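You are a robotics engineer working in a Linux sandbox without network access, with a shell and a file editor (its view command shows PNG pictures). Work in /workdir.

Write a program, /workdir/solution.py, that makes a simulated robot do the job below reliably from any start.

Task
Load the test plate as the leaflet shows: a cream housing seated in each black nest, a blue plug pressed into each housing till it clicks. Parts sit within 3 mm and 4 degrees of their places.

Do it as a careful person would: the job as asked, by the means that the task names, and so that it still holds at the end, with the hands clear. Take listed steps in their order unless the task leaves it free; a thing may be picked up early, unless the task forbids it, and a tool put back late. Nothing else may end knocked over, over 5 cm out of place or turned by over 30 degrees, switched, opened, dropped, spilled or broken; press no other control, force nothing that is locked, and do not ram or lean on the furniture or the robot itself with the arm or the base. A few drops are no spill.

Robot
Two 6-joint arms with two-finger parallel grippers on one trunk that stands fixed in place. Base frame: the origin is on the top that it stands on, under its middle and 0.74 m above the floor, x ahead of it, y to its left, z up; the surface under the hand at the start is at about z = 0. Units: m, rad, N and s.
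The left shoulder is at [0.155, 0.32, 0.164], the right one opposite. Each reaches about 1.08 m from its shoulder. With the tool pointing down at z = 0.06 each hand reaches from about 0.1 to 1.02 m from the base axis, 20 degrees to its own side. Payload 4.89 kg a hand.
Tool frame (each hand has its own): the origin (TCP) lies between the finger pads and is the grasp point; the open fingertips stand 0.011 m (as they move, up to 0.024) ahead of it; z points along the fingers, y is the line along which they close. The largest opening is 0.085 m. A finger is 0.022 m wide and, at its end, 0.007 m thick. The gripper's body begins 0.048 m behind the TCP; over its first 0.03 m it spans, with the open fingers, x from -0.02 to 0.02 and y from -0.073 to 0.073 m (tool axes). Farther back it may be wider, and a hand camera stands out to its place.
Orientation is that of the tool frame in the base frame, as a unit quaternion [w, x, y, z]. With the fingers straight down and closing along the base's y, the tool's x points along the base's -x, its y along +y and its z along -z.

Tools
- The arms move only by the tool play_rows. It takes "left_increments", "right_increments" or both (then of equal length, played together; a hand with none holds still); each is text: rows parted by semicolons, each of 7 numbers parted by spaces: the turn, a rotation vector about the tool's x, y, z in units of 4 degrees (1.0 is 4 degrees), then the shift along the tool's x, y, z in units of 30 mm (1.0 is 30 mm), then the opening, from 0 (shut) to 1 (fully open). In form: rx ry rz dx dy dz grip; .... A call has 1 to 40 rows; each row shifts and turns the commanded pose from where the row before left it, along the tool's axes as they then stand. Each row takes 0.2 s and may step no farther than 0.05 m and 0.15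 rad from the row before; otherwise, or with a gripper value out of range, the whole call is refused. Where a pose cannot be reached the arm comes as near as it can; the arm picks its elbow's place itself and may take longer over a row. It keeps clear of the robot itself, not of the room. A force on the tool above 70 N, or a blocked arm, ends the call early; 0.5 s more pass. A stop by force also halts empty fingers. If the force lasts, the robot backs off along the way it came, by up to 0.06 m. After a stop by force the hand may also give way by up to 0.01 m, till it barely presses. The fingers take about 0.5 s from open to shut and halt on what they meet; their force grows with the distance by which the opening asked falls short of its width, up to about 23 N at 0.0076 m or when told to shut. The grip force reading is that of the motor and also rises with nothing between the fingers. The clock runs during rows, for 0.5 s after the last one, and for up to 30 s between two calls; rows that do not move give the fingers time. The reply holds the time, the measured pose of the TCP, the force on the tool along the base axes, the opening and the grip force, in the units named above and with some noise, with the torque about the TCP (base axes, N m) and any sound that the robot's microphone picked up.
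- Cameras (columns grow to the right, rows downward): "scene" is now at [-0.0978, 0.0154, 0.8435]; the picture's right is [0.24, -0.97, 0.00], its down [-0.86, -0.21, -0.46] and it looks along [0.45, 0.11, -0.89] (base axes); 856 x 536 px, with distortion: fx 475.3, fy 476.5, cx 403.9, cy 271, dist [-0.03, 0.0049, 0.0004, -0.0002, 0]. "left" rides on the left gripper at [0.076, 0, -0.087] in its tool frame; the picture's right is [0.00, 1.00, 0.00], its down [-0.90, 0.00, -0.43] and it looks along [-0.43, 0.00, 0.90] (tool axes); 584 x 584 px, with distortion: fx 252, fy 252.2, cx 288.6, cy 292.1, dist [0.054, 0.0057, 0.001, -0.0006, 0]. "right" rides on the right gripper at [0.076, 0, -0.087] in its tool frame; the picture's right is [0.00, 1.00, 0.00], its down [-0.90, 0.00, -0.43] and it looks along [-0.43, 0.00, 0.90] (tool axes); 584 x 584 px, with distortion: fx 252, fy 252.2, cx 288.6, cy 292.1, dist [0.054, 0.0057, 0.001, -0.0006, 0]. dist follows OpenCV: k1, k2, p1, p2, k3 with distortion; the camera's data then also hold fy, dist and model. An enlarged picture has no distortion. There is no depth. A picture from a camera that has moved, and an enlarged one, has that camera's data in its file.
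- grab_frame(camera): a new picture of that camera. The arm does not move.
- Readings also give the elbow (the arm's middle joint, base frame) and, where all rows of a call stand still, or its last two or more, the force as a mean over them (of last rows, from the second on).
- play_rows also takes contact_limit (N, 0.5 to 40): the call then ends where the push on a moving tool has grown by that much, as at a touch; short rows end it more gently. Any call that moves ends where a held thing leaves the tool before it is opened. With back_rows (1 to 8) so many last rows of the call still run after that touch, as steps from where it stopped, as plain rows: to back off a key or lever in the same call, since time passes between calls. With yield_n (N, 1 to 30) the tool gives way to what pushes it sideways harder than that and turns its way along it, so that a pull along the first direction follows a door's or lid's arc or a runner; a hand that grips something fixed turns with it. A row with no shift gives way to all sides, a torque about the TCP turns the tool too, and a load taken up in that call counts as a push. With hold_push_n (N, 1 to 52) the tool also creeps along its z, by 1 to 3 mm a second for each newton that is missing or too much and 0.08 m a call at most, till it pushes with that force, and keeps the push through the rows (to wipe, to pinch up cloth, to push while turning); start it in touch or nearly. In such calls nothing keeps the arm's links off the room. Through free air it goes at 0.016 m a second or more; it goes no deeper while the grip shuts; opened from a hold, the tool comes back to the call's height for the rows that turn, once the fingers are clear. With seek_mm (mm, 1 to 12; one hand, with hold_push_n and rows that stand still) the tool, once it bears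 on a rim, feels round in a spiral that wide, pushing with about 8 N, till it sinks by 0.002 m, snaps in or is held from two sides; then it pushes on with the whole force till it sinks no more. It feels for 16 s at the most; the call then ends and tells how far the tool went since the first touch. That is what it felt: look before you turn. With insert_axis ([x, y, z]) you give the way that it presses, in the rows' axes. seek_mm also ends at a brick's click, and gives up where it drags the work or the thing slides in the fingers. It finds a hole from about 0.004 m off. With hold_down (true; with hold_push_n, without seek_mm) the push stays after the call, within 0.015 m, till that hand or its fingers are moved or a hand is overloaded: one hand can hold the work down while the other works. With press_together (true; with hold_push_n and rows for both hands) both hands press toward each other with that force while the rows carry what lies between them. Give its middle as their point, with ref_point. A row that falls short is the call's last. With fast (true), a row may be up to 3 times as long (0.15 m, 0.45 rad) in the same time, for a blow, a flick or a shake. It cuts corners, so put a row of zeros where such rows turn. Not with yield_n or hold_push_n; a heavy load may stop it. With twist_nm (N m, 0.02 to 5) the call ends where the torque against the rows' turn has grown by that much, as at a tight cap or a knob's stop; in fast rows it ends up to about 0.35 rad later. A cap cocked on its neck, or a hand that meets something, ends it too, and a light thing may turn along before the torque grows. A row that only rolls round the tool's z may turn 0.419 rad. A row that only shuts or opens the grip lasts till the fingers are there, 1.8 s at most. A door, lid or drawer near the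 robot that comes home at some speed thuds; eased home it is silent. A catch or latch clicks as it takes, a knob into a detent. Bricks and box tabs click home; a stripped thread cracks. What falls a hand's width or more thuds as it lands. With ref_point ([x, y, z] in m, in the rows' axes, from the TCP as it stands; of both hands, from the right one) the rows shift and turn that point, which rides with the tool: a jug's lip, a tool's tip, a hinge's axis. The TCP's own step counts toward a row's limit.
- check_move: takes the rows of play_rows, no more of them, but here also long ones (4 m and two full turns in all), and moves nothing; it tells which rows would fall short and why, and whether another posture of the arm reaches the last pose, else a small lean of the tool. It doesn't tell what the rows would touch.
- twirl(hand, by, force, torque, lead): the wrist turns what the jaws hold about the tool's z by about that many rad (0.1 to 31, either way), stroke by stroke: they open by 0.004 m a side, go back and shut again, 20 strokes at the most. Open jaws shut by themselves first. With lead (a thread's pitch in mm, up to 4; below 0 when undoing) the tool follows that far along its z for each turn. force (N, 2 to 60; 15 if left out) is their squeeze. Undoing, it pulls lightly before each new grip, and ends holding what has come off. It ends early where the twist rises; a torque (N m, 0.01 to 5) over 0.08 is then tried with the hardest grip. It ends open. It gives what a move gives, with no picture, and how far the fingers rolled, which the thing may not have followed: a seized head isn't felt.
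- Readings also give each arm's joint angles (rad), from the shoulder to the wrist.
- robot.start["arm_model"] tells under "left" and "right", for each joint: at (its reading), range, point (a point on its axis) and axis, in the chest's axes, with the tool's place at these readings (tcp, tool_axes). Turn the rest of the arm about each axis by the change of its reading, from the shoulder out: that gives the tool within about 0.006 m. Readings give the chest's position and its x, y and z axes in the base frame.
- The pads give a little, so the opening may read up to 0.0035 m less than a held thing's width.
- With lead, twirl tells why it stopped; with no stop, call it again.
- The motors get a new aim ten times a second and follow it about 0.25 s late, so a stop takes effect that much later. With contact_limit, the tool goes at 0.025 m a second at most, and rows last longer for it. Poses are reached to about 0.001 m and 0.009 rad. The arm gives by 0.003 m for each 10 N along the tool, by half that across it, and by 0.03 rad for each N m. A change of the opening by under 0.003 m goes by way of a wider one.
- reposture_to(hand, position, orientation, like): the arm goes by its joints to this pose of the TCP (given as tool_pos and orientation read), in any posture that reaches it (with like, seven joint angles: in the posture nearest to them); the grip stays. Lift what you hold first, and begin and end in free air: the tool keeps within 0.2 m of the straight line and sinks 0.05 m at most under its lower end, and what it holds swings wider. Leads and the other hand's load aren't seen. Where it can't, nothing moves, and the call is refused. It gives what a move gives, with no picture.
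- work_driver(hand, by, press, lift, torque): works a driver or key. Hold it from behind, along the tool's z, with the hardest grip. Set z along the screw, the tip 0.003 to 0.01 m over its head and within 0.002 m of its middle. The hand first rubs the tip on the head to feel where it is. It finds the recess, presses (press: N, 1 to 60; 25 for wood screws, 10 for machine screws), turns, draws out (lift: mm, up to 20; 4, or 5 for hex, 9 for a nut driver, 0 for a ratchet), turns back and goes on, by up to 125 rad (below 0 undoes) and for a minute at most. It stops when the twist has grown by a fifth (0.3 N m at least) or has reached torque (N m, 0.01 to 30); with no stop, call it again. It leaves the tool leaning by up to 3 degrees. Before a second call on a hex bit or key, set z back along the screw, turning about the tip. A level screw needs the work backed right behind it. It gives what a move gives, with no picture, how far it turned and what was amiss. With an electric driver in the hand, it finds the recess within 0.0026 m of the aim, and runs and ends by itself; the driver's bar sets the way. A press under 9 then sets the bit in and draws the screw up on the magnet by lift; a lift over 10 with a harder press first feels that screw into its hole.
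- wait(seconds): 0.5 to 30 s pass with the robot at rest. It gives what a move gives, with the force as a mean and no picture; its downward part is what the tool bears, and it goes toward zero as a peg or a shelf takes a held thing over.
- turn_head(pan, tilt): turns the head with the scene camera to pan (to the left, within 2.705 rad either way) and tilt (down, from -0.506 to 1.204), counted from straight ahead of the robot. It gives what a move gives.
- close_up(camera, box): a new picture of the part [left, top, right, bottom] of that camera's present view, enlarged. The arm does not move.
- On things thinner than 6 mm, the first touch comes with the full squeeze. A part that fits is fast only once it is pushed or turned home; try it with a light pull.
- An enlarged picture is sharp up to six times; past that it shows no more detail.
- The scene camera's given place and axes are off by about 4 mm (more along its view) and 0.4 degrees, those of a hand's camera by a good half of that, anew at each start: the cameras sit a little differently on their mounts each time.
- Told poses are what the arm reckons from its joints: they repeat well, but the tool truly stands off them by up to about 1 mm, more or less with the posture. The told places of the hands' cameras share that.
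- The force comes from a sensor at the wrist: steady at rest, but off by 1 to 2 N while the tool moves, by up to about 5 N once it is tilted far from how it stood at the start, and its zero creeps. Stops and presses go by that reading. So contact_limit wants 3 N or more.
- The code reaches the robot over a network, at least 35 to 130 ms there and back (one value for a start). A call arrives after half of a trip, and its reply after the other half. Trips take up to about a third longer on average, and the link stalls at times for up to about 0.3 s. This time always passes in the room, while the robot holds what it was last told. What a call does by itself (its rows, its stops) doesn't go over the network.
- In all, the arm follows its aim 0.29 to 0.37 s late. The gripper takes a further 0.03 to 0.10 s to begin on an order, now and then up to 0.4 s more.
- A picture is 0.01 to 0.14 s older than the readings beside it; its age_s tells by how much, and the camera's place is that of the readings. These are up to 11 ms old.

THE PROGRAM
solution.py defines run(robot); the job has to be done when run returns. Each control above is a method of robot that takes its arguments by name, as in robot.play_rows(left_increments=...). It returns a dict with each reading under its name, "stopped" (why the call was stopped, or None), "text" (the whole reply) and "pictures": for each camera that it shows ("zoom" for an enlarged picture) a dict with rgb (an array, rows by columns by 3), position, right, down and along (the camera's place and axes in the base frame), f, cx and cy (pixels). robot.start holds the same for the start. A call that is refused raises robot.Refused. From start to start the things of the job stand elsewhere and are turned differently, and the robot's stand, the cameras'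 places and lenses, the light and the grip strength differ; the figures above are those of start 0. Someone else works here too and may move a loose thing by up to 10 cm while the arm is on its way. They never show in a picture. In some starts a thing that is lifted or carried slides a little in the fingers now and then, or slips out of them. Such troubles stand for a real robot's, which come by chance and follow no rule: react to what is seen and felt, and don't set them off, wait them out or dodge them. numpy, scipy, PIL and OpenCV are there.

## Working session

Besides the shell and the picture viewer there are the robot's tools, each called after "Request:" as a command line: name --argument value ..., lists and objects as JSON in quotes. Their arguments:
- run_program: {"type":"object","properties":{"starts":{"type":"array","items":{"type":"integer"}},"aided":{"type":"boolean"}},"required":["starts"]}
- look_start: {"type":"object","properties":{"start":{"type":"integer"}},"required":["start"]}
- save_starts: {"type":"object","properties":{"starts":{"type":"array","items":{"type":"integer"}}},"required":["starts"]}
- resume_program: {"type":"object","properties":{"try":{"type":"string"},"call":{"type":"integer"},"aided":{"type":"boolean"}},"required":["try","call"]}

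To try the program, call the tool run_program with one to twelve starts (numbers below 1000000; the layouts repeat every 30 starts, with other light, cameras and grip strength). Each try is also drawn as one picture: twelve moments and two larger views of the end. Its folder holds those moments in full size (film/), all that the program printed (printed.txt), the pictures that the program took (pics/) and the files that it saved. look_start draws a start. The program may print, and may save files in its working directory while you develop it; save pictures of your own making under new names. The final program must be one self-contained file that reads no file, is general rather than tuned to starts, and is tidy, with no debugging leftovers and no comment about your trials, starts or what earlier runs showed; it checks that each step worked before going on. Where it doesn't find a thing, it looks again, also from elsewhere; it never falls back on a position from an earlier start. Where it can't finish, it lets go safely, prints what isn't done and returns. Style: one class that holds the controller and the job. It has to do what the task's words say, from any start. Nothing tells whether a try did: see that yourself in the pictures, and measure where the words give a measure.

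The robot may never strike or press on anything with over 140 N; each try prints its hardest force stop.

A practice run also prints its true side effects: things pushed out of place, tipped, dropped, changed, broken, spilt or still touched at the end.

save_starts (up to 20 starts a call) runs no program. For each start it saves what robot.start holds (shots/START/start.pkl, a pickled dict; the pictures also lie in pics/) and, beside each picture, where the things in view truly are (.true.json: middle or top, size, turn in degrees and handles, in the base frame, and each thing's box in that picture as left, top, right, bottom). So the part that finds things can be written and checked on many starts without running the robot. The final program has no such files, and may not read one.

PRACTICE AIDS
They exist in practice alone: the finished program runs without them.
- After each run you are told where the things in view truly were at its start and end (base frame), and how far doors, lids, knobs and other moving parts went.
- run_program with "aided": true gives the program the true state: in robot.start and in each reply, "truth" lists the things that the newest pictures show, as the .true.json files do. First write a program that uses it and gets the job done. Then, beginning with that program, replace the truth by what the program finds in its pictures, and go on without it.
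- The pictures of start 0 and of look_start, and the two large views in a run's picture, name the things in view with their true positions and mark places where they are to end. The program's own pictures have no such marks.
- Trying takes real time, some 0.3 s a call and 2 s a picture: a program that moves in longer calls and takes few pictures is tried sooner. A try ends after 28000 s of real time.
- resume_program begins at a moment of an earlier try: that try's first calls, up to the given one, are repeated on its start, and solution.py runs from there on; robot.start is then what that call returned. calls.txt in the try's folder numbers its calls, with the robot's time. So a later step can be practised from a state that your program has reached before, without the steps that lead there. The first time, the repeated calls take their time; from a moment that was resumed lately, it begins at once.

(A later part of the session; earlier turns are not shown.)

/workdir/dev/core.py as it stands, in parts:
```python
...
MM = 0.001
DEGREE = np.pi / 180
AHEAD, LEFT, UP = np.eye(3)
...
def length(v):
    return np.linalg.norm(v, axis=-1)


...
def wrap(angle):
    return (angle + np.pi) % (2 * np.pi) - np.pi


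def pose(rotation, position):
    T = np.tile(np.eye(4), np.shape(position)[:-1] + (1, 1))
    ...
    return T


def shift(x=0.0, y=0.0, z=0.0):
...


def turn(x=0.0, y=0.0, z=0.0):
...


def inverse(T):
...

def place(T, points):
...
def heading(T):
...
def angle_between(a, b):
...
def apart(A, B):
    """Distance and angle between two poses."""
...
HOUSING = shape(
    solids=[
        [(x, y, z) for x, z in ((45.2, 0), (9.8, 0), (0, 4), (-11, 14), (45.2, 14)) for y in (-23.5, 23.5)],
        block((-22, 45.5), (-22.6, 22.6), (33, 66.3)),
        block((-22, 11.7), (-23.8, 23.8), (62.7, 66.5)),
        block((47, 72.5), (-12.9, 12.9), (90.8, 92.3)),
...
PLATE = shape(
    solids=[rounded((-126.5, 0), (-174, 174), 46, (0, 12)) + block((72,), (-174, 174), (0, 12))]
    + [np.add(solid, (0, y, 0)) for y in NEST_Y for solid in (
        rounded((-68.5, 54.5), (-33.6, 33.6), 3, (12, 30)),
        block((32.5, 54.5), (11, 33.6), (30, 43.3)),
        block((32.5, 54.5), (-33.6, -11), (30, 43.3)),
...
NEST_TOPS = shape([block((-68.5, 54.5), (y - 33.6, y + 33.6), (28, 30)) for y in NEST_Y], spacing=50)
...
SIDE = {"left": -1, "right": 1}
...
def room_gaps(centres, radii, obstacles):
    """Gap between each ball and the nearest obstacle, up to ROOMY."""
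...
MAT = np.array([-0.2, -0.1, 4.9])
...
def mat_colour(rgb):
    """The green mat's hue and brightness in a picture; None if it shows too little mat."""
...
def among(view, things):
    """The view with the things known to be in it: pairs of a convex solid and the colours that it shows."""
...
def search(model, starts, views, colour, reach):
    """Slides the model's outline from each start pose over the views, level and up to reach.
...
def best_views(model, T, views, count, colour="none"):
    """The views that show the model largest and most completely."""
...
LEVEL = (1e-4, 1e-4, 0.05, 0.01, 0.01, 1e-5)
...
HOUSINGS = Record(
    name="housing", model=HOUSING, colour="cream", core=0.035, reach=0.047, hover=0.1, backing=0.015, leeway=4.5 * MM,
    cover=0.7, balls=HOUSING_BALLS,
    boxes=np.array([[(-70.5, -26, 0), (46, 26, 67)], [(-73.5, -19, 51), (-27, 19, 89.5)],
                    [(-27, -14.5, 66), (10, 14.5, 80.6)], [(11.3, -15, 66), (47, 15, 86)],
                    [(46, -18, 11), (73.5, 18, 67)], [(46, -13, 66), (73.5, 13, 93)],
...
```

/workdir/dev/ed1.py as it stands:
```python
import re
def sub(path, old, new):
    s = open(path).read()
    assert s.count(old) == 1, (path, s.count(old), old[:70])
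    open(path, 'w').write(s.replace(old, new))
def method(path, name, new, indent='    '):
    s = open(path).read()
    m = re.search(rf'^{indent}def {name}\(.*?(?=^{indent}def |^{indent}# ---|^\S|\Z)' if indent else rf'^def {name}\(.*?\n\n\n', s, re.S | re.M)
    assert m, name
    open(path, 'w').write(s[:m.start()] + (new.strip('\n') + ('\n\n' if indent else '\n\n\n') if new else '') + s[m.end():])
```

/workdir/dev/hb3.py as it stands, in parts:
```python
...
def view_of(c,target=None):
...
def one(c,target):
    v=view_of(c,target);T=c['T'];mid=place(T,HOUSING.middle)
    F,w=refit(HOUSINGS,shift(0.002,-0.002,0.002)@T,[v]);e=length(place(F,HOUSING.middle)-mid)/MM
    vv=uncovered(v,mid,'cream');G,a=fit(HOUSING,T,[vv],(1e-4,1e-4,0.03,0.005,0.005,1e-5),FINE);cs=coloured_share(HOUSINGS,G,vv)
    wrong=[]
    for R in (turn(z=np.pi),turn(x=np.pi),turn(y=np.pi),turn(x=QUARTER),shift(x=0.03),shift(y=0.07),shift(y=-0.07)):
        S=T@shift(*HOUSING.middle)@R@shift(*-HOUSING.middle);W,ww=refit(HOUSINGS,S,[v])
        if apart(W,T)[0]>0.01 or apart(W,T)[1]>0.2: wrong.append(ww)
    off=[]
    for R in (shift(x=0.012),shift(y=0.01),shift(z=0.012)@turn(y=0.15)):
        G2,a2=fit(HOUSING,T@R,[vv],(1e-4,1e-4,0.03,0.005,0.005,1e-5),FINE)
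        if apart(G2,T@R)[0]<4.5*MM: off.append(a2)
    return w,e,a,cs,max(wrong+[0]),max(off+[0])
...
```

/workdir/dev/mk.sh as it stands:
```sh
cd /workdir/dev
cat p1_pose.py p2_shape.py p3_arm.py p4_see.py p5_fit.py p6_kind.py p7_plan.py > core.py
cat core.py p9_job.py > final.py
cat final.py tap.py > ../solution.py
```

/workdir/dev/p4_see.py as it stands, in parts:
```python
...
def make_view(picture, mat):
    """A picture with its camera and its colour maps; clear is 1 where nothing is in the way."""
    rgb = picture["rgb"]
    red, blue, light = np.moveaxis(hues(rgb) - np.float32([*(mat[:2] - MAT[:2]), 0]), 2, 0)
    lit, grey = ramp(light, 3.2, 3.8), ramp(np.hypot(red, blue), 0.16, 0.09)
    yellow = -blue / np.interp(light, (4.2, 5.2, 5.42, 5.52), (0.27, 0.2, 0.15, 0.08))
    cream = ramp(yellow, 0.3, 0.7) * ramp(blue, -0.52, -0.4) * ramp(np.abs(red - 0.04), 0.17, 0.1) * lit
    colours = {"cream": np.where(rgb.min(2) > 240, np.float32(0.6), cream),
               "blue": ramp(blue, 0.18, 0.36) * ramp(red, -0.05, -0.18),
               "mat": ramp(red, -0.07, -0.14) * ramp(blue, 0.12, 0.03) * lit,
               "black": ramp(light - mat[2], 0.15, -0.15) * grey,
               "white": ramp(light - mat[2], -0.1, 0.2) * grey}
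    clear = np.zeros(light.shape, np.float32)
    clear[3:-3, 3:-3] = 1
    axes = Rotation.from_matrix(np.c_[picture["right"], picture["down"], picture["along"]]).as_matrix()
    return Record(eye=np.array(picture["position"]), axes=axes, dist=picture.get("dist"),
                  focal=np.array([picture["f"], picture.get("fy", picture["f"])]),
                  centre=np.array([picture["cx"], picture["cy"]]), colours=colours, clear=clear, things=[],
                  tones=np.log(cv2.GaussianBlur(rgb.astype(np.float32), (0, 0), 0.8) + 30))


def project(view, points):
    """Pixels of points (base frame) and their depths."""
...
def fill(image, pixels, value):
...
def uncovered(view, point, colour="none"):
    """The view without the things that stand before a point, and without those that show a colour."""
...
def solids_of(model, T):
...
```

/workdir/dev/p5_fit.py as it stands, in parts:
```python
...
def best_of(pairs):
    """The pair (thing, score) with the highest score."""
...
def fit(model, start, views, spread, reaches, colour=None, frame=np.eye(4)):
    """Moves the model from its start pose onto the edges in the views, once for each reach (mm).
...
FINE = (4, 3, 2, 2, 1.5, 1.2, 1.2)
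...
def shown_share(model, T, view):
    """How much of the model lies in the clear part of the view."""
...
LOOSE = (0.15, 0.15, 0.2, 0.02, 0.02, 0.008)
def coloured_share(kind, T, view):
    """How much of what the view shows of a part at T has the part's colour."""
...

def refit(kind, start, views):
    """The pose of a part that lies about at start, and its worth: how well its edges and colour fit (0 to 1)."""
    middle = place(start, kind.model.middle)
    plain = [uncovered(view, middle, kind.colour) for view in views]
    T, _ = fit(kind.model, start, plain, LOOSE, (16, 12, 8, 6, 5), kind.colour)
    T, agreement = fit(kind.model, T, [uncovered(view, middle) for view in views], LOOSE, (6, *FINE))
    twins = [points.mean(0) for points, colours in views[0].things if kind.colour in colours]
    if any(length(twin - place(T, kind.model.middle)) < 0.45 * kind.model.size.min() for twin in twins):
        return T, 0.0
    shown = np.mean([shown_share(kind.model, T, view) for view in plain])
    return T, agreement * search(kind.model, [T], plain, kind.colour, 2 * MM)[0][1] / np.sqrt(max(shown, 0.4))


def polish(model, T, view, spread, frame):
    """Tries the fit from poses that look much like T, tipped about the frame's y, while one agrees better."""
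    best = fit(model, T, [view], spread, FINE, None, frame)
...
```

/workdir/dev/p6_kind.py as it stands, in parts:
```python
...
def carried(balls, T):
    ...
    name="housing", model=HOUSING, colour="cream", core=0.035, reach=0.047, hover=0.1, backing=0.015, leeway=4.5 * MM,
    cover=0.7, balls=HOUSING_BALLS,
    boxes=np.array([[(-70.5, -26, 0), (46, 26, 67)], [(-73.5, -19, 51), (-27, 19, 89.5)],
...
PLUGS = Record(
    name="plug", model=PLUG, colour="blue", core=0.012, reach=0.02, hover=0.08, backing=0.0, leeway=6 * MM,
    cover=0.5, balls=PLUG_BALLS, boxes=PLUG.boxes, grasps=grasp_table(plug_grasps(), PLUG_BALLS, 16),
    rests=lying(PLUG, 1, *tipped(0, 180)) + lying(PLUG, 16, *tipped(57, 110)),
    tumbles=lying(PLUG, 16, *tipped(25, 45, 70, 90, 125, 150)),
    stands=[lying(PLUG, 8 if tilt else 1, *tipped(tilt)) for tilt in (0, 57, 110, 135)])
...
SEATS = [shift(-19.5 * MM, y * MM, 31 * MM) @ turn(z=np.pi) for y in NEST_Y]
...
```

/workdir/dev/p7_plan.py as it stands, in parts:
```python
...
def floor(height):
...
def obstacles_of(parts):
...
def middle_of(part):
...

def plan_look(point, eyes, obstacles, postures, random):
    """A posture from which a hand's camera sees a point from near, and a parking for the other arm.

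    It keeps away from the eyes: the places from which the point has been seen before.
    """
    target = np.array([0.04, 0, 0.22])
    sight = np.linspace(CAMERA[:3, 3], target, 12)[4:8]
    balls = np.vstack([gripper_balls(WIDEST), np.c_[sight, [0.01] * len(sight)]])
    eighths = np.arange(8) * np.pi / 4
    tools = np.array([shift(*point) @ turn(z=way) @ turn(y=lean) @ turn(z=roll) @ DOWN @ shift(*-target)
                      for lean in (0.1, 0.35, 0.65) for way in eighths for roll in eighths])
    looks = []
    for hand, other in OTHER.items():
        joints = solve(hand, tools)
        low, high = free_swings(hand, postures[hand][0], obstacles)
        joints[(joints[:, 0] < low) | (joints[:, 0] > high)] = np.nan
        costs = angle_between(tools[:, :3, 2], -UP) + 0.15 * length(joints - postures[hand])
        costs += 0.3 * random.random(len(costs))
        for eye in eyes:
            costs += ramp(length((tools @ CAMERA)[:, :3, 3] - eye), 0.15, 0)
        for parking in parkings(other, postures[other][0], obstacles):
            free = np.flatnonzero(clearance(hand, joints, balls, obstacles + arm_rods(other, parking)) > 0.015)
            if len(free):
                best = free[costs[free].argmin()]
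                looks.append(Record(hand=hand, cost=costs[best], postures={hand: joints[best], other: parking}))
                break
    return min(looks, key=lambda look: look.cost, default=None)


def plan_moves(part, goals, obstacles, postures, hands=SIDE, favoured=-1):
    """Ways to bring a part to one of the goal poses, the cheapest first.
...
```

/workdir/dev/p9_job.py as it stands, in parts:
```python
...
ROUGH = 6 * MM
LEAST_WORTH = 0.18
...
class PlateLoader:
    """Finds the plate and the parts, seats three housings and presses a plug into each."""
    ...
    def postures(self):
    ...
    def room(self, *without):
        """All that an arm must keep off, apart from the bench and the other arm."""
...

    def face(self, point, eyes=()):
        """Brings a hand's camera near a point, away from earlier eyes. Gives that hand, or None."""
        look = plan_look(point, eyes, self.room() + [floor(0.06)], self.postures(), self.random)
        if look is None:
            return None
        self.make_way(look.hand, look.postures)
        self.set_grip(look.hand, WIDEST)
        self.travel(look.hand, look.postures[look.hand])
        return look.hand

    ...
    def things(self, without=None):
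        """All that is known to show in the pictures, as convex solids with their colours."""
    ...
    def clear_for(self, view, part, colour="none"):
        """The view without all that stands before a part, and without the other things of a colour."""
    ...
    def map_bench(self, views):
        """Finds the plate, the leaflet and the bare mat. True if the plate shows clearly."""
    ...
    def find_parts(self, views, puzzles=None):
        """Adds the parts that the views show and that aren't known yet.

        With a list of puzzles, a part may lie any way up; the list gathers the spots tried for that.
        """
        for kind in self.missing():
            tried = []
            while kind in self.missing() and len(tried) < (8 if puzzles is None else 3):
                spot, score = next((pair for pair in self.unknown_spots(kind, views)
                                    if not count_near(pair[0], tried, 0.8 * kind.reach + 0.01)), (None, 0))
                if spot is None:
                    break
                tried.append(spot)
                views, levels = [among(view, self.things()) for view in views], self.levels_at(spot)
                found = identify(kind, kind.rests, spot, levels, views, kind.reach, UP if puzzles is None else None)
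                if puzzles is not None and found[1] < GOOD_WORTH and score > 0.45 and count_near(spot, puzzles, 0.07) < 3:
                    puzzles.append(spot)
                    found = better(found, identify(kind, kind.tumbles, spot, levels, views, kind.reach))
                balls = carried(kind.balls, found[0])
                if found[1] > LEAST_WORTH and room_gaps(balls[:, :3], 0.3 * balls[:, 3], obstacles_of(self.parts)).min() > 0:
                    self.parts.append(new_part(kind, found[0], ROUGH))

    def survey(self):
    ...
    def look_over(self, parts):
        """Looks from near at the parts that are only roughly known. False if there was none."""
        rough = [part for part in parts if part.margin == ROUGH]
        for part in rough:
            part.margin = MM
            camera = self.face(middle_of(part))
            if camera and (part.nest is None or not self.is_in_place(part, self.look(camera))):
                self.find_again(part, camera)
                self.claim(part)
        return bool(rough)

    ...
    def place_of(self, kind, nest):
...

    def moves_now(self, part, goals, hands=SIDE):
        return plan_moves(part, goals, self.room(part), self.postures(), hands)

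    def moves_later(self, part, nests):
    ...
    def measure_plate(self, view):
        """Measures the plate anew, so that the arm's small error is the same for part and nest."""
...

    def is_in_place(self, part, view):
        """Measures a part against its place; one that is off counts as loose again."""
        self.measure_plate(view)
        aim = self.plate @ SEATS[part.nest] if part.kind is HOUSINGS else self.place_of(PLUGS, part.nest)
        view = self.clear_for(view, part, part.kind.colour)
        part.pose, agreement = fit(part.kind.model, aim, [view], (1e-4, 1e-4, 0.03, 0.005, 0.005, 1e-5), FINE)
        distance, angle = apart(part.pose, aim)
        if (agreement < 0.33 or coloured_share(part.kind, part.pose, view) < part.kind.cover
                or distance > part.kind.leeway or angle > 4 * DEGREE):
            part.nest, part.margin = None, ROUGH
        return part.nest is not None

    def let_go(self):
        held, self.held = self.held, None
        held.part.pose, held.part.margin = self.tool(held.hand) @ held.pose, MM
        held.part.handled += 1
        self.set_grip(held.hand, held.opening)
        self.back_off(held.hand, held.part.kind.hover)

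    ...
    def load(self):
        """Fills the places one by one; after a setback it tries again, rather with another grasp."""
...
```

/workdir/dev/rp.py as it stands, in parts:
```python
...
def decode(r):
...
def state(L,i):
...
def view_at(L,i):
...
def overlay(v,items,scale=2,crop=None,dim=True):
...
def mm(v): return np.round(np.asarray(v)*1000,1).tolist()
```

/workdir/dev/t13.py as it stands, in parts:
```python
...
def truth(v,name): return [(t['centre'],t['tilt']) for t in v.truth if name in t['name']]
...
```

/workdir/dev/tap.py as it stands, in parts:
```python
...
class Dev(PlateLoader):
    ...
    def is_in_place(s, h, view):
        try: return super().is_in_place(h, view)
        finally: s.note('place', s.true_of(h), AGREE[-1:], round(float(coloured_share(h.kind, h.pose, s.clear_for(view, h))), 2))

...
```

```bash
cd /workdir/dev; cp p4_see.py old/p4_see_032.py; cp p5_fit.py old/p5_fit_032.py; cp p9_job.py old/p9_job_032.py; cat > e23.py <<'E'
exec(open('ed1.py').read())
P='p4_see.py'
sub(P,'''    """A picture with its camera and its colour maps; clear is 1 where nothing is in the way."""
    rgb = picture["rgb"]
''','''    """A picture with its camera and its colour maps; clear is 1 where nothing is in the way.

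    Where the picture is burnt out it tells no colour. The tones bring out edges in shade and in glare.
    """
    rgb = picture["rgb"]
    burnt, smooth = rgb.min(2) > 240, cv2.GaussianBlur(rgb.astype(np.float32), (0, 0), 0.8)
''')
sub(P,'np.where(rgb.min(2) > 240, np.float32(0.6), cream)','np.where(burnt, np.float32(0.6), cream)')
sub(P,'''                  tones=np.log(cv2.GaussianBlur(rgb.astype(np.float32), (0, 0), 0.8) + 30))''','''                  burnt=burnt, tones=np.log(smooth + 30) - np.log(275 - smooth) / 4)''')
P='p5_fit.py'
method(P,'coloured_share','''def colour_shares(kind, T, view):
    """How much shows the kind's colour inside the outline of a part at T, and in a rim round it."""
    inside = np.zeros_like(view.clear)
    for points in solids_of(kind.model, T):
        fill(inside, project(view, points)[0], 1)
    rim = min(int(0.09 * length(kind.model.size) * view.focal[0] / length(view.eye - T[:3, 3])), 60)
    shares = []
    for area in (inside, cv2.dilate(inside, np.ones((2 * rim + 1,) * 2)) - inside):
        area = area * view.clear
        telling = area * ~view.burnt if kind.colour == "cream" else area
        doubt = 0.1 * (area - telling).sum() + 1
        shares.append(((telling * view.colours[kind.colour]).sum() + doubt / 2) / (telling.sum() + doubt))
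    return shares

''',indent='')
method(P,'refit','''def refit(kind, start, views):
    """The pose of a part that lies about at start, and its worth: how well its edges and colour fit (0 to 1)."""
    model, middle = kind.model, place(start, kind.model.middle)
    plain = [uncovered(view, middle, kind.colour) for view in views]
    edged = [uncovered(view, middle) for view in views]
    outlined, _ = fit(model, start, plain, LOOSE, (16, 12, 8, 6, 5), kind.colour)
    T, agreement = best_of(fit(model, T, edged, LOOSE, (6, *FINE)) for T in (outlined, start))
    twins = [points.mean(0) for points, colours in views[0].things if kind.colour in colours]
    if any(length(twin - place(T, model.middle)) < 0.45 * model.size.min() for twin in twins):
        return T, 0.0
    shown = np.array([shown_share(model, T, view) for view in plain])
    inside, round_it = np.transpose([colour_shares(kind, T, view) for view in plain])
    return T, agreement * np.mean(shown * (inside - round_it)) / np.sqrt(max(shown.mean(), 0.4))

''',indent='')
sub('p9_job.py','coloured_share(part.kind, part.pose, view) <','colour_shares(part.kind, part.pose, view)[0] <')
sub('tap.py','coloured_share(h.kind, h.pose, s.clear_for(view, h))','colour_shares(h.kind, h.pose, s.clear_for(view, h))[0]')
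E
python e23.py; sh mk.sh; sed -i 's/cs=coloured_share(HOUSINGS,G,vv)/cs=colour_shares(HOUSINGS,G,vv)[0]/' hb3.py; grep -n "def colour_shares" -B3 -A36 p5_fit.py | head -60
cat > hb6.py <<'E'
from hb3 import *
import sys
TIGHT=(1e-4,1e-4,0.03,0.005,0.005,1e-5)
def test(v,aim):
    mid=place(aim,HOUSING.middle);plain=uncovered(v,mid,'cream')
    G,a=fit(HOUSING,aim,[plain],TIGHT,FINE);cs=colour_shares(HOUSINGS,G,plain)[0]
    found=refit(HOUSINGS,G,[v])
    R,b=polish(HOUSING,found[0],plain,LOOSE,G)
    d,an=apart(G@shift(*HOUSING.middle),aim@shift(*HOUSING.middle));d2,an2=apart(R@shift(*HOUSING.middle),aim@shift(*HOUSING.middle))
    return a,cs,d/MM,b/a,d2/MM,an2/DEGREE
sets={'78':([c for c in C if '78' in c['run'] and c['cam']=='left'],None),'n':([c for c in C if '78' not in c['run']][::3],None),'5.3':([c for c in C if '78' not in c['run']][1::3],5.3)}
for name in sys.argv[1:]:
    cases,target=sets[name]
    for c in cases:
        v=view_of(c,target);T=c['T']
        out=[test(v,T@R) for R in (np.eye(4),inverse(shift(x=0.011,z=-0.001)@shift(*HOUSING.middle)@turn(y=-0.19)@shift(*-HOUSING.middle)),shift(y=0.012,z=-0.012),shift(x=-0.025,z=-0.012))]
        print(name,c['run'][-2:],c['i'],c['what'],' | '.join(' '.join(f'{x:.2f}' if k in(0,1,3) else f'{x:.0f}' for k,x in enumerate(o)) for o in out),flush=True)
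E
export OMP_NUM_THREADS=1; python hb6.py 78 > a.log & python hb6.py n 5.3 > b.log; wait; cat a.log b.log
```

```text
179-LOOSE = (0.15, 0.15, 0.2, 0.02, 0.02, 0.008)
180-
181-
182:def colour_shares(kind, T, view):
183-    """How much shows the kind's colour inside the outline of a part at T, and in a rim round it."""
184-    inside = np.zeros_like(view.clear)
185-    for points in solids_of(kind.model, T):
186-        fill(inside, project(view, points)[0], 1)
187-    rim = min(int(0.09 * length(kind.model.size) * view.focal[0] / length(view.eye - T[:3, 3])), 60)
188-    shares = []
189-    for area in (inside, cv2.dilate(inside, np.ones((2 * rim + 1,) * 2)) - inside):
190-        area = area * view.clear
191-        telling = area * ~view.burnt if kind.colour == "cream" else area
192-        doubt = 0.1 * (area - telling).sum() + 1
193-        shares.append(((telling * view.colours[kind.colour]).sum() + doubt / 2) / (telling.sum() + doubt))
194-    return shares
195-
196-
197-def refit(kind, start, views):
198-    """The pose of a part that lies about at start, and its worth: how well its edges and colour fit (0 to 1)."""
199-    model, middle = kind.model, place(start, kind.model.middle)
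200-    plain = [uncovered(view, middle, kind.colour) for view in views]
201-    edged = [uncovered(view, middle) for view in views]
202-    outlined, _ = fit(model, start, plain, LOOSE, (16, 12, 8, 6, 5), kind.colour)
203-    T, agreement = best_of(fit(model, T, edged, LOOSE, (6, *FINE)) for T in (outlined, start))
204-    twins = [points.mean(0) for points, colours in views[0].things if kind.colour in colours]
205-    if any(length(twin - place(T, model.middle)) < 0.45 * model.size.min() for twin in twins):
206-        return T, 0.0
207-    shown = np.array([shown_share(model, T, view) for view in plain])
208-    inside, round_it = np.transpose([colour_shares(kind, T, view) for view in plain])
209-    return T, agreement * np.mean(shown * (inside - round_it)) / np.sqrt(max(shown.mean(), 0.4))
210-
211-
212-def polish(model, T, view, spread, frame):
213-    """Tries the fit from poses that look much like T, tipped about the frame's y, while one agrees better."""
214-    best = fit(model, T, [view], spread, FINE, None, frame)
215-    for _ in range(3):
216-        T, agreement = best
217-        middle, axis = place(T, model.middle), frame[:3, 1]
218-        ray = unit(middle - view.eye)
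78 78 45 again 0.37 0.95 2 1.10 2 2 | 0.20 0.90 1 1.96 13 11 | 0.15 0.71 2 2.03 12 2 | 0.19 0.92 1 2.12 30 2
78 78 56 place 0.44 0.94 1 1.04 2 3 | 0.41 0.93 5 1.13 15 5 | 0.22 0.80 5 2.13 15 3 | 0.22 0.79 2 2.08 27 2
78 78 79 again 0.47 0.95 1 1.00 1 1 | 0.25 0.92 1 1.90 12 11 | 0.17 0.74 2 2.83 17 1 | 0.18 0.95 1 1.60 20 7
78 78 93 place 0.51 0.98 2 1.10 2 1 | 0.34 0.96 1 1.64 13 11 | 0.17 0.78 3 3.32 16 1 | 0.23 0.98 2 1.67 27 18
78 78 105 place 0.44 0.95 1 1.04 2 2 | 0.33 0.94 1 1.27 9 6 | 0.14 0.69 1 2.35 11 8 | 0.20 0.96 2 1.79 19 3
78 78 124 place 0.34 0.96 1 1.36 7 8 | 0.33 0.81 2 1.11 6 11 | 0.13 0.90 2 2.59 12 5 | 0.26 0.67 0 1.52 12 3
78 78 134 again 0.41 0.96 1 1.12 1 2 | 0.34 0.92 2 1.38 11 9 | 0.18 0.75 3 2.61 16 2 | 0.26 0.80 4 1.81 27 2
78 78 138 again 0.45 0.95 1 1.21 3 2 | 0.34 0.89 3 1.59 13 12 | 0.12 0.76 1 4.47 16 2 | 0.26 0.77 4 2.06 28 2
78 78 190 place 0.26 0.90 2 1.20 5 2 | 0.21 0.90 1 1.49 10 2 | 0.20 0.68 1 1.36 12 7 | 0.20 0.91 1 1.16 8 1
78 78 192 again 0.23 0.89 2 1.21 5 2 | 0.21 0.89 2 1.39 11 9 | 0.20 0.67 1 1.28 13 5 | 0.19 0.89 2 1.09 8 1
78 78 240 again 0.36 0.92 1 1.06 3 3 | 0.27 0.91 2 1.50 16 3 | 0.19 0.73 2 1.68 15 4 | 0.20 0.83 0 1.79 8 14
78 78 244 again 0.34 0.87 0 1.21 4 2 | 0.19 0.83 1 2.25 15 13 | 0.25 0.67 1 1.28 10 4 | 0.21 0.67 2 1.39 7 6
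78 78 270 place 0.37 0.95 1 1.18 3 3 | 0.26 0.93 3 1.68 10 9 | 0.22 0.76 1 1.94 20 3 | 0.26 0.90 2 1.19 14 9
78 78 272 again 0.41 0.97 1 1.11 7 5 | 0.31 0.94 2 1.47 14 7 | 0.24 0.77 1 1.94 14 3 | 0.27 0.92 3 1.21 7 12
78 78 285 place 0.39 0.97 1 1.12 4 3 | 0.29 0.95 2 1.33 11 3 | 0.17 0.76 1 2.66 13 3 | 0.26 0.94 1 1.13 6 3
78 78 287 again 0.36 0.96 1 1.18 3 4 | 0.30 0.95 2 1.43 12 6 | 0.18 0.76 1 2.43 17 5 | 0.29 0.93 1 1.05 2 1
78 78 291 again 0.42 0.95 1 1.12 4 8 | 0.41 0.92 2 1.18 7 3 | 0.18 0.78 3 2.61 18 8 | 0.22 0.90 2 1.51 15 17
78 78 298 again 0.32 0.93 0 1.27 3 6 | 0.28 0.91 3 1.49 11 6 | 0.13 0.79 2 3.34 21 6 | 0.27 0.79 2 1.50 17 9
78 78 316 again 0.48 0.87 1 1.00 1 0 | 0.37 0.84 2 1.32 12 10 | 0.13 0.68 2 3.72 16 1 | 0.22 0.81 3 2.19 28 1
n 49 34 again 0.57 0.93 1 1.03 1 1 | 0.30 0.85 2 1.95 11 10 | 0.18 0.72 2 2.75 19 3 | 0.22 0.91 2 2.69 28 1
n 56 180 place 0.50 0.97 2 1.05 2 1 | 0.34 0.96 2 1.56 13 11 | 0.17 0.84 3 3.09 15 1 | 0.26 0.96 1 1.25 8 8
n 60 132 place 0.56 0.98 1 1.09 3 1 | 0.41 0.97 1 1.26 9 4 | 0.21 0.81 2 2.89 15 1 | 0.27 0.98 1 1.44 11 9
n 61 57 place 0.54 0.99 0 1.04 1 1 | 0.39 0.98 2 1.44 11 10 | 0.23 0.85 4 2.42 16 1 | 0.21 0.99 2 2.61 27 1
n 63 76 place 0.55 0.99 1 1.08 2 1 | 0.30 0.97 0 2.03 12 11 | 0.19 0.82 2 3.15 16 1 | 0.23 0.99 2 1.61 17 16
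n 65 105 place 0.58 0.97 0 1.08 1 1 | 0.39 0.97 1 1.16 3 2 | 0.24 0.83 3 2.64 16 2 | 0.22 0.99 2 1.89 17 3
n 69 55 again 0.55 0.97 1 1.04 1 1 | 0.28 0.89 2 2.01 12 11 | 0.18 0.83 3 3.10 16 1 | 0.21 0.94 1 2.69 28 1
n 72 30 again 0.50 1.00 0 1.05 2 1 | 0.31 0.91 2 1.66 12 11 | 0.13 0.80 1 3.93 18 1 | 0.24 0.98 2 2.19 29 1
n 74 110 place 0.58 0.99 1 1.03 1 1 | 0.34 0.96 1 1.77 12 11 | 0.18 0.83 2 3.24 16 1 | 0.22 0.99 2 2.74 28 1
n 77 68 again 0.52 0.95 0 1.03 1 1 | 0.31 0.86 1 1.71 11 11 | 0.18 0.77 1 2.92 17 1 | 0.21 0.91 0 1.76 25 6
n 80 25 again 0.55 0.99 1 1.03 1 1 | 0.36 0.91 3 1.58 10 11 | 0.13 0.76 1 4.48 18 1 | 0.19 0.80 0 2.96 27 1
n 88 57 place 0.56 0.98 1 1.05 2 0 | 0.38 0.97 3 1.56 12 11 | 0.20 0.82 2 2.87 16 0 | 0.25 0.99 1 2.38 28 0
n 73 171 place 0.59 0.97 1 1.00 1 1 | 0.34 0.96 1 1.75 12 11 | 0.17 0.80 3 3.52 17 1 | 0.28 0.97 2 1.49 19 9
n 85 46 again 0.54 0.97 2 1.07 2 1 | 0.29 0.87 1 1.27 4 2 | 0.18 0.80 2 2.30 17 8 | 0.22 0.96 2 2.55 28 1
n 87 76 place 0.54 0.98 2 1.14 2 0 | 0.34 0.96 0 1.79 13 11 | 0.19 0.84 3 3.19 16 0 | 0.21 0.99 2 1.89 20 17
n 90 98 place 0.46 0.97 2 1.11 3 2 | 0.32 0.65 1 1.22 12 10 | 0.16 0.91 1 3.32 19 5 | 0.27 0.77 2 1.43 9 2
5.3 49 51 again 0.54 0.78 1 1.05 1 1 | 0.30 0.73 1 1.89 12 10 | 0.19 0.68 1 2.98 16 1 | 0.22 0.76 1 2.60 28 1
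5.3 60 63 place 0.50 0.91 0 1.09 4 2 | 0.29 0.85 0 1.36 2 6 | 0.20 0.75 1 2.76 15 3 | 0.25 0.69 1 1.57 21 7
5.3 61 40 place 0.52 0.93 0 1.07 0 1 | 0.32 0.92 2 1.72 11 10 | 0.19 0.69 3 3.00 17 1 | 0.19 0.94 0 2.96 27 1
5.3 62 109 place 0.38 0.88 0 1.15 4 1 | 0.33 0.88 2 1.13 7 5 | 0.15 0.67 3 2.45 18 8 | 0.18 0.92 2 1.63 11 12
5.3 63 89 place 0.37 0.81 1 1.16 3 2 | 0.21 0.63 0 1.77 12 11 | 0.22 0.72 1 1.96 16 4 | 0.21 0.49 1 1.59 10 3
5.3 65 126 place 0.52 0.72 1 1.05 5 3 | 0.29 0.68 2 1.93 10 12 | 0.27 0.70 2 1.30 11 4 | 0.28 0.60 3 1.51 20 5
5.3 69 119 place 0.52 0.95 1 1.07 1 1 | 0.36 0.94 1 1.62 8 5 | 0.17 0.77 2 3.29 16 1 | 0.23 0.95 1 1.43 8 9
5.3 72 44 place 0.51 0.86 1 1.01 1 0 | 0.32 0.86 1 1.51 8 7 | 0.18 0.69 3 2.33 18 9 | 0.24 0.88 2 1.55 25 15
5.3 74 167 place 0.45 0.94 0 1.20 5 5 | 0.34 0.83 2 1.58 15 16 | 0.19 0.90 2 1.53 9 5 | 0.28 0.63 1 1.39 7 2
5.3 77 82 place 0.46 0.89 0 1.12 1 1 | 0.30 0.89 2 1.75 11 10 | 0.19 0.67 2 2.78 17 1 | 0.20 0.91 2 1.37 11 10
5.3 88 40 place 0.47 0.82 1 1.12 4 1 | 0.31 0.77 2 1.67 13 11 | 0.22 0.72 1 2.42 15 1 | 0.26 0.68 4 1.26 7 4
5.3 89 47 again 0.50 0.94 2 1.03 2 1 | 0.25 0.84 1 2.04 13 11 | 0.16 0.75 2 3.14 17 1 | 0.21 0.92 1 1.60 17 10
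5.3 81 92 place 0.57 0.99 2 1.11 3 1 | 0.33 0.97 1 1.91 13 11 | 0.17 0.75 1 3.74 17 1 | 0.24 0.99 1 1.69 20 16
5.3 85 63 again 0.41 0.87 1 1.02 2 1 | 0.23 0.80 0 1.83 12 11 | 0.19 0.56 0 2.20 17 1 | 0.16 0.85 1 1.83 24 16
5.3 90 64 place 0.45 0.93 1 1.06 2 3 | 0.29 0.87 1 1.44 9 5 | 0.17 0.77 1 2.82 18 3 | 0.23 0.71 2 1.63 11 6
```

```bash
cd /workdir/dev; cat > e24.py <<'E'
exec(open('ed1.py').read())
P='p9_job.py'
method(P,'is_in_place','''    def is_in_place(self, part, view):
        """Measures a part against its place. It counts as loose again if it is off, or fits much better elsewhere."""
        self.measure_plate(view)
        kind, plain = part.kind, self.clear_for(view, part, part.kind.colour)
        aim = self.plate @ SEATS[part.nest] if kind is HOUSINGS else self.place_of(PLUGS, part.nest)
        part.pose, agreement = fit(kind.model, aim, [plain], (1e-4, 1e-4, 0.03, 0.005, 0.005, 1e-5), FINE)
        distance, angle = apart(part.pose, aim)
        off = distance > kind.leeway or angle > 4 * DEGREE
        if kind is HOUSINGS and agreement < 0.48:
            rival, _ = refit(kind, aim, [among(view, self.things(part))])
            rival, its_agreement = polish(HOUSING, rival, plain, LOOSE, aim)
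            distance, angle = apart(rival @ shift(*HOUSING.middle), aim @ shift(*HOUSING.middle))
            off |= its_agreement > 1.25 * agreement and (distance > 8 * MM or angle > 9 * DEGREE)
        if off or agreement < 0.2 or colour_shares(kind, part.pose, plain)[0] < kind.cover:
            part.nest, part.margin = None, ROUGH
        return part.nest is not None

''')
sub(P,'''                balls = carried(kind.balls, found[0])
                if found[1] > LEAST_WORTH and room_gaps(balls[:, :3], 0.3 * balls[:, 3], obstacles_of(self.parts)).min() > 0:
''','''                balls = carried(kind.balls, found[0])
                others = obstacles_of([part for part in self.parts if kind is PLUGS or part.kind is kind])
                if found[1] > LEAST_WORTH and room_gaps(balls[:, :3], 0.3 * balls[:, 3], others).min() > 0:
''')
sub(P,'''        look = plan_look(point, eyes, self.room() + [floor(0.06)], self.postures(), self.random)
        if look is None:
            return None
''','''        looks = plan_looks(point, eyes, self.room() + [floor(0.06)], self.postures(), self.random)
        if not looks:
            return None
        look = min(looks, key=self.cost_with_glare)
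''')
sub(P,'''    def face(self, point''','''    def cost_with_glare(self, plan):
        """A hand whose camera burns the picture out sees the housings badly, so the other is preferred."""
        return plan.cost + 5 * max(self.mats.get(plan.hand, MAT)[2] - 5.05, 0)

    def face(self, point''')
sub(P,'''    def moves_now(self, part, goals, hands=SIDE):
        return plan_moves(part, goals, self.room(part), self.postures(), hands)
''','''    def moves_now(self, part, goals):
        return sorted(plan_moves(part, goals, self.room(part), self.postures()), key=self.cost_with_glare)
''')
P='p7_plan.py'
sub(P,'''def plan_look(point, eyes, obstacles, postures, random):
    """A posture from which a hand's camera sees a point from near, and a parking for the other arm.
''','''def plan_looks(point, eyes, obstacles, postures, random):
    """For each hand a posture from which its camera sees a point from near, and a parking for the other arm.
''')
sub(P,'    return min(looks, key=lambda look: look.cost, default=None)\n','    return looks\n')
sub('p6_kind.py','cover=0.7,','cover=0.65,')
sub('p6_kind.py','cover=0.5,','cover=0.35,')
E
python e24.py; sh mk.sh; grep -n "moves_now(" p9_job.py
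cat > sb.py <<'E'
# survey benchmark: replays the survey pictures of past runs through the present code
from rp import *
import os,sys,time,rp
target=float(sys.argv[1]) or None
runs=sorted(glob.glob('/workdir/runs/03[012]*'))[int(sys.argv[2])::int(sys.argv[3])]
W=[];_i=rp.identify
def ident(*a):
    r=_i(*a);W.append(round(float(r[1]),2));return r
rp.identify=ident
for d in runs:
    run=os.path.basename(d);L=load(run);G=[i for i,(n,a,r) in enumerate(L) if n=='grab_frame'][:6]
    if len(G)<6: continue
    job=PlateLoader(Record(start=L[0][2]));views=[];t0=time.process_time();W.clear();truth={}
    for i in G:
        cam=L[i][1]['camera'];pic=decode(L[i][2])['pictures'][cam];job.reading=state(L,i);m=mat_colour(pic['rgb'])
        if target and m is not None and m[2]<target and cam in SIDE:
            pic['rgb']=np.clip(pic['rgb']*((np.exp(target)-8)/(np.exp(m[2])-8)),0,255).astype(np.uint8);m=mat_colour(pic['rgb'])
        if m is not None: job.mats[cam]=m
        views.append(job.view_of(cam,pic))
        tr=L[i][2].get('truth') or [];tr=tr.get('things',[]) if isinstance(tr,dict) else tr
        for t in tr:
            if 'housing' in t['name'] or 'test plug' in t['name']: truth[tuple(np.round(t['centre'],2))]=t
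    ok=job.map_bench(views[:5]);job.find_parts(views[:5]);ok2=job.map_bench(views)
    out=[]
    for p in job.parts:
        c=middle_of(p);t=min([t for t in truth.values() if p.kind.name in t['name']],key=lambda t:length(c-t['centre']))
        a=abs(wrap(heading(p.pose)-t['yaw']*DEGREE))/DEGREE if p.kind is HOUSINGS else 0
        out.append(f"{p.kind.name[0]}{length(c-t['centre'])/MM:.0f}"+(f"/y{a:.0f}" if a>4 else '')+(f"/t{angle_between(p.pose[:3,2],UP)/DEGREE:.0f}" if p.pose[2,2]<0.98 else ''))
    print(run,ok,ok2,mm(job.plate[:2,3]),mm(job.fixtures[1].pose[:2,3]),*out,W,[round(float(m.agreement),2) for m in job.mounts.values()],f'{time.process_time()-t0:.0f}s',flush=True)
E
export OMP_NUM_THREADS=1; python sb.py 0 0 2 > a.log 2>&1 & python sb.py 5.3 1 2 > b.log 2>&1; wait; cat a.log b.log | sed 's/, /,/g'
```

```text
380:    def moves_now(self, part, goals):
416:        moves = self.moves_now(part, self.free_stands(part, kind.stands[0]))
424:            for move in self.moves_now(part, self.free_stands(part, kind.stands[rank]))[:40:2]:
434:        if part.margin == ROUGH or self.moves_now(part, goals):
454:            for move in self.moves_now(part, [self.place_of(HOUSINGS, nest)])[:1]:
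468:                for move in self.moves_now(plug, [self.place_of(PLUGS, nest)])[:1]:
030_start49 True False [360.2,415.2] [499.6,528.1] h0 h5 h4 p2 p3 p5 [0.33,0.33,0.33,0.41,0.37,0.38] [0.78,0.81] 21s
030_start60 True True [304.6,63.8] [431.0,38.2] h2 h2 h4 p0 p1 p2 [0.41,0.42,0.34,0.41,0.41,0.34] [0.87,0.82] 20s
030_start62 True True [355.4,515.8] [499.7,548.6] h2 h0 h1 p8 p2 p8 [0.41,0.45,0.46,0.37,0.4,0.28] [0.79,0.77] 20s
030_start64 False True [303.8,364.9] [462.8,443.2] h4 h7 h7 p3 p2 [0.4,0.37,0.38,0.42,0.47,0.14] [0.81,0.82] 19s
030_start66 True True [355.4,416.5] [500.2,494.2] h9 h3 h1/y5 p3 p6 p3 [0.32,0.38,0.32,0.42,0.39,0.56] [0.77,0.82] 21s
030_start68 True True [354.8,113.8] [538.8,148.9] h2 h3 h4 p4 p3 p1 [0.34,0.36,0.4,0.48,0.28,0.27] [0.84,0.8] 16s
031_start66 True True [355.3,416.4] [500.0,494.1] h9 h2 h1/y5 p6 p3 p3 [0.33,0.4,0.31,0.42,0.41,0.55] [0.76,0.82] 20s
031_start72 True True [356.1,165.2] [524.7,138.2] h9 h2 h8 p3 p2 p1 [0.35,0.4,0.37,0.57,0.47,0.44] [0.82,0.79] 23s
031_start74 True True [304.6,365.8] [465.0,469.9] h3 h13 h3 p4 p5 p2 [0.43,0.32,0.38,0.47,0.36,0.48] [0.85,0.82] 16s
031_start77 False True [353.6,414.5] [532.1,391.8] h2 h2 h6 p2 p5 p5 [0.42,0.43,0.42,0.28,0.38,0.35] [0.78,0.81] 17s
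031_start81 True True [355.4,115.2] [536.6,144.9] h2 h2 h5 p2 p3 p4 [0.43,0.45,0.41,0.61,0.44,0.49] [0.85,0.81] 13s
031_start88 True True [355.0,516.2] [535.4,562.3] h3 h3 h3 p3 p10 p4 [0.39,0.42,0.43,0.57,0.47,0.35] [0.84,0.81] 16s
032_start53 True True [355.4,115.9] [525.4,98.3] h4 h3 h3 p4 p5 p3 [0.32,0.33,0.32,0.39,0.29,0.36] [0.77,0.81] 19s
032_start78 False True [353.2,116.3] [512.2,31.1] h10 h6 h4 p11 p12 p11 [0.4,0.44,0.33,0.51,0.4,0.47] [0.81,0.84] 18s
032_start81 True True [355.7,115.1] [536.7,145.1] h2 h1 h4 p2 p3 p4 [0.43,0.41,0.42,0.62,0.43,0.51] [0.85,0.81] 14s
032_start85 False False [361.0,413.2] [510.1,484.1] h5 h5 h11 p5 p6 p5 [0.42,0.37,0.39,0.27,0.45,0.47] [0.81,0.79] 18s
032_start87 True True [356.1,115.0] [517.8,55.8] h2 h2 h6 p2 p1 p2 [0.42,0.4,0.46,0.5,0.52,0.49] [0.86,0.81] 18s
032_start91 True True [354.8,114.7] [537.1,156.5] h3 h11 h6 p4 p11/t177 p4 [0.43,0.34,0.41,0.32,0.37,0.49] [0.79,0.83] 19s
030_start56 True True [354.3,115.7] [535.0,144.3] h3 h2 h3 p6 p4 p3 [0.33,0.32,0.28,0.36,0.41,0.27] [0.77,0.82] 21s
030_start61 True True [355.8,115.1] [539.3,157.3] h3 h7 h4 p9 p1 p3 [0.4,0.36,0.42,0.52,0.4,0.39] [0.85,0.79] 21s
030_start63 True True [356.1,64.7] [535.3,102.0] h4 h2 h4 p4 p4 p1 [0.42,0.33,0.22,0.46,0.55,0.39] [0.82,0.83] 17s
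030_start65 True True [358.7,417.0] [523.6,473.1] h7 h8 h8 p5 p10 p2 [0.24,0.26,0.26,0.35,0.48,0.25] [0.86,0.83] 19s
030_start67 True True [304.3,115.2] [472.2,236.7] h1 h3 h4 p2 p4 [0.33,0.26,0.24,0.28,0.36,0.16] [0.84,0.83] 19s
030_start69 True True [355.4,116.1] [532.1,143.9] h1 h3 h3 p2 p1 p4 [0.34,0.28,0.31,0.35,0.42,0.31] [0.84,0.81] 22s
031_start70 True True [355.9,115.7] [503.6,58.3] h2 h2 h3 p1 p2 p11 [0.39,0.25,0.23,0.42,0.43,0.51] [0.8,0.82] 19s
031_start76 True True [354.1,164.1] [534.9,195.4] h2 h2 h4 p3 p2 p2 [0.42,0.31,0.27,0.32,0.39,0.44] [0.82,0.85] 17s
031_start80 True True [356.1,64.9] [537.2,96.4] h4 h1 h1 p2 p6 p2 [0.38,0.37,0.38,0.45,0.38,0.4] [0.79,0.8] 18s
031_start89 True True [353.6,514.5] [523.8,630.5] h2 h4 h3 p3 p11 p8 [0.31,0.35,0.3,0.44,0.31,0.52] [0.8,0.8] 17s
032_start73 True True [354.1,66.2] [526.2,114.1] h1 h10 h2 p6 p5 p9 [0.38,0.26,0.29,0.33,0.34,0.5] [0.86,0.86] 14s
032_start79 True True [354.8,415.1] [494.5,526.9] h4 h4 h1 p5 p8 p8 [0.2,0.25,0.23,0.44,0.37,0.32] [0.79,0.82] 17s
032_start83 True True [354.5,113.7] [528.3,92.2] h2 h3 h2 p4 p18 p3 [0.36,0.33,0.22,0.53,0.57,0.38] [0.79,0.78] 18s
032_start86 True True [353.1,113.9] [535.7,150.1] h6 h4 h3 p6 p8 p5 [0.35,0.37,0.31,0.45,0.5,0.22] [0.85,0.83] 20s
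032_start90 True True [304.2,65.0] [431.3,43.4] h2 h3 h4 p5 p4 p3 [0.34,0.36,0.33,0.38,0.36,0.37] [0.81,0.82] 19s
032_start92 True True [356.7,513.6] [500.6,550.6] h2 h2 h4 p13 p11 p3 [0.26,0.29,0.24,0.36,0.45,0.53] [0.81,0.83] 19s
```

```bash
cd /workdir/dev; grep -h "plate \[" ../runs/032_start85/notes.txt | head -5; grep -h "plate \[" ../runs/030_start49/notes.txt | head -5; cat > pb2.py <<'E'
from rp import *
import os,sys
ims=[]
for run in ('032_start85','030_start49'):
    L=load(run);G=[i for i,(n,a,r) in enumerate(L) if n=='grab_frame'][:6]
    views=[view_at(L,i) for i in G]
    starts = [shift(0.35, 0.3) @ turn(z=yaw) for yaw in np.arange(-40, 41, 4) * DEGREE]
    start, match = best_of(search(NEST_TOPS, starts, views, "black", (0.3, 0.6)))
    print(run,mm(start[:2,3]),heading(start)/DEGREE,match)
    bv=best_views(PLATE,start,views,2);print([ [v is w for w in views].index(True) for v in bv])
    for old in (0,1):
        if old:
            for v in views: v.tones=np.log(cv2.GaussianBlur(v.rgb.astype(np.float32), (0, 0), 0.8) + 30)
        T,a=fit(PLATE,start,bv,LEVEL,(10, 8, 6, 4, 3, 3, 2));print(old,mm(T[:2,3]),a)
        if not old: ims+=[overlay(v,[(PLATE,T,(255,0,0))],1) for v in bv]
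        T,a=fit(PLATE,shift(0.355,0.415),bv,LEVEL,(4, 3, 3, 2));print('  from truth',mm(T[:2,3]),a)
cv2.imwrite('a.png',np.hstack([cv2.resize(i,(584,584)) for i in ims])[...,::-1])
E
python pb2.py
```

```text
[18 t44] plate [361.0, 416.1, -0.0] -4.0 False leaflet [510.8, 484.2, -0.4]
[21 t61] plate [360.1, 414.0, -0.0] -2.7 False leaflet [509.9, 484.3, 0.0]
[24 t64] plate [354.8, 415.2, -0.0] 0.2 True leaflet [510.1, 484.3, 0.1]
[36 t99] plate [353.9, 415.9] 0.13 [0.74]
[43 t112] plate [354.0, 415.8] 0.08 [0.68]
[18 t46] plate [358.9, 415.5, -0.0] -0.3 True leaflet [500.3, 523.0, -0.2]
[21 t71] plate [357.7, 415.3, -0.0] -0.9 True leaflet [499.4, 528.1, 0.2]
[41 t122] plate [354.7, 414.9] -0.08 [0.77]
[48 t136] plate [355.0, 414.8] -0.07 [0.71]
[58 t172] plate [354.8, 414.7] -0.07 [0.82]
032_start85 [365.0, 410.0] -4.0 0.4298798
[5, 4]
0 [360.7, 413.0] 0.2369561328352266
  from truth [354.0, 414.4] 0.4813740639411668
1 [359.8, 413.5] 0.24237214282805936
  from truth [354.1, 414.4] 0.47887147574273903
030_start49 [365.0, 410.0] -4.0 0.42537972
[5, 4]
0 [360.2, 414.8] 0.3241303569234956
  from truth [355.3, 415.9] 0.45975859023215476
1 [358.3, 414.9] 0.3796833430878335
  from truth [355.3, 415.9] 0.4615555981552187
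```

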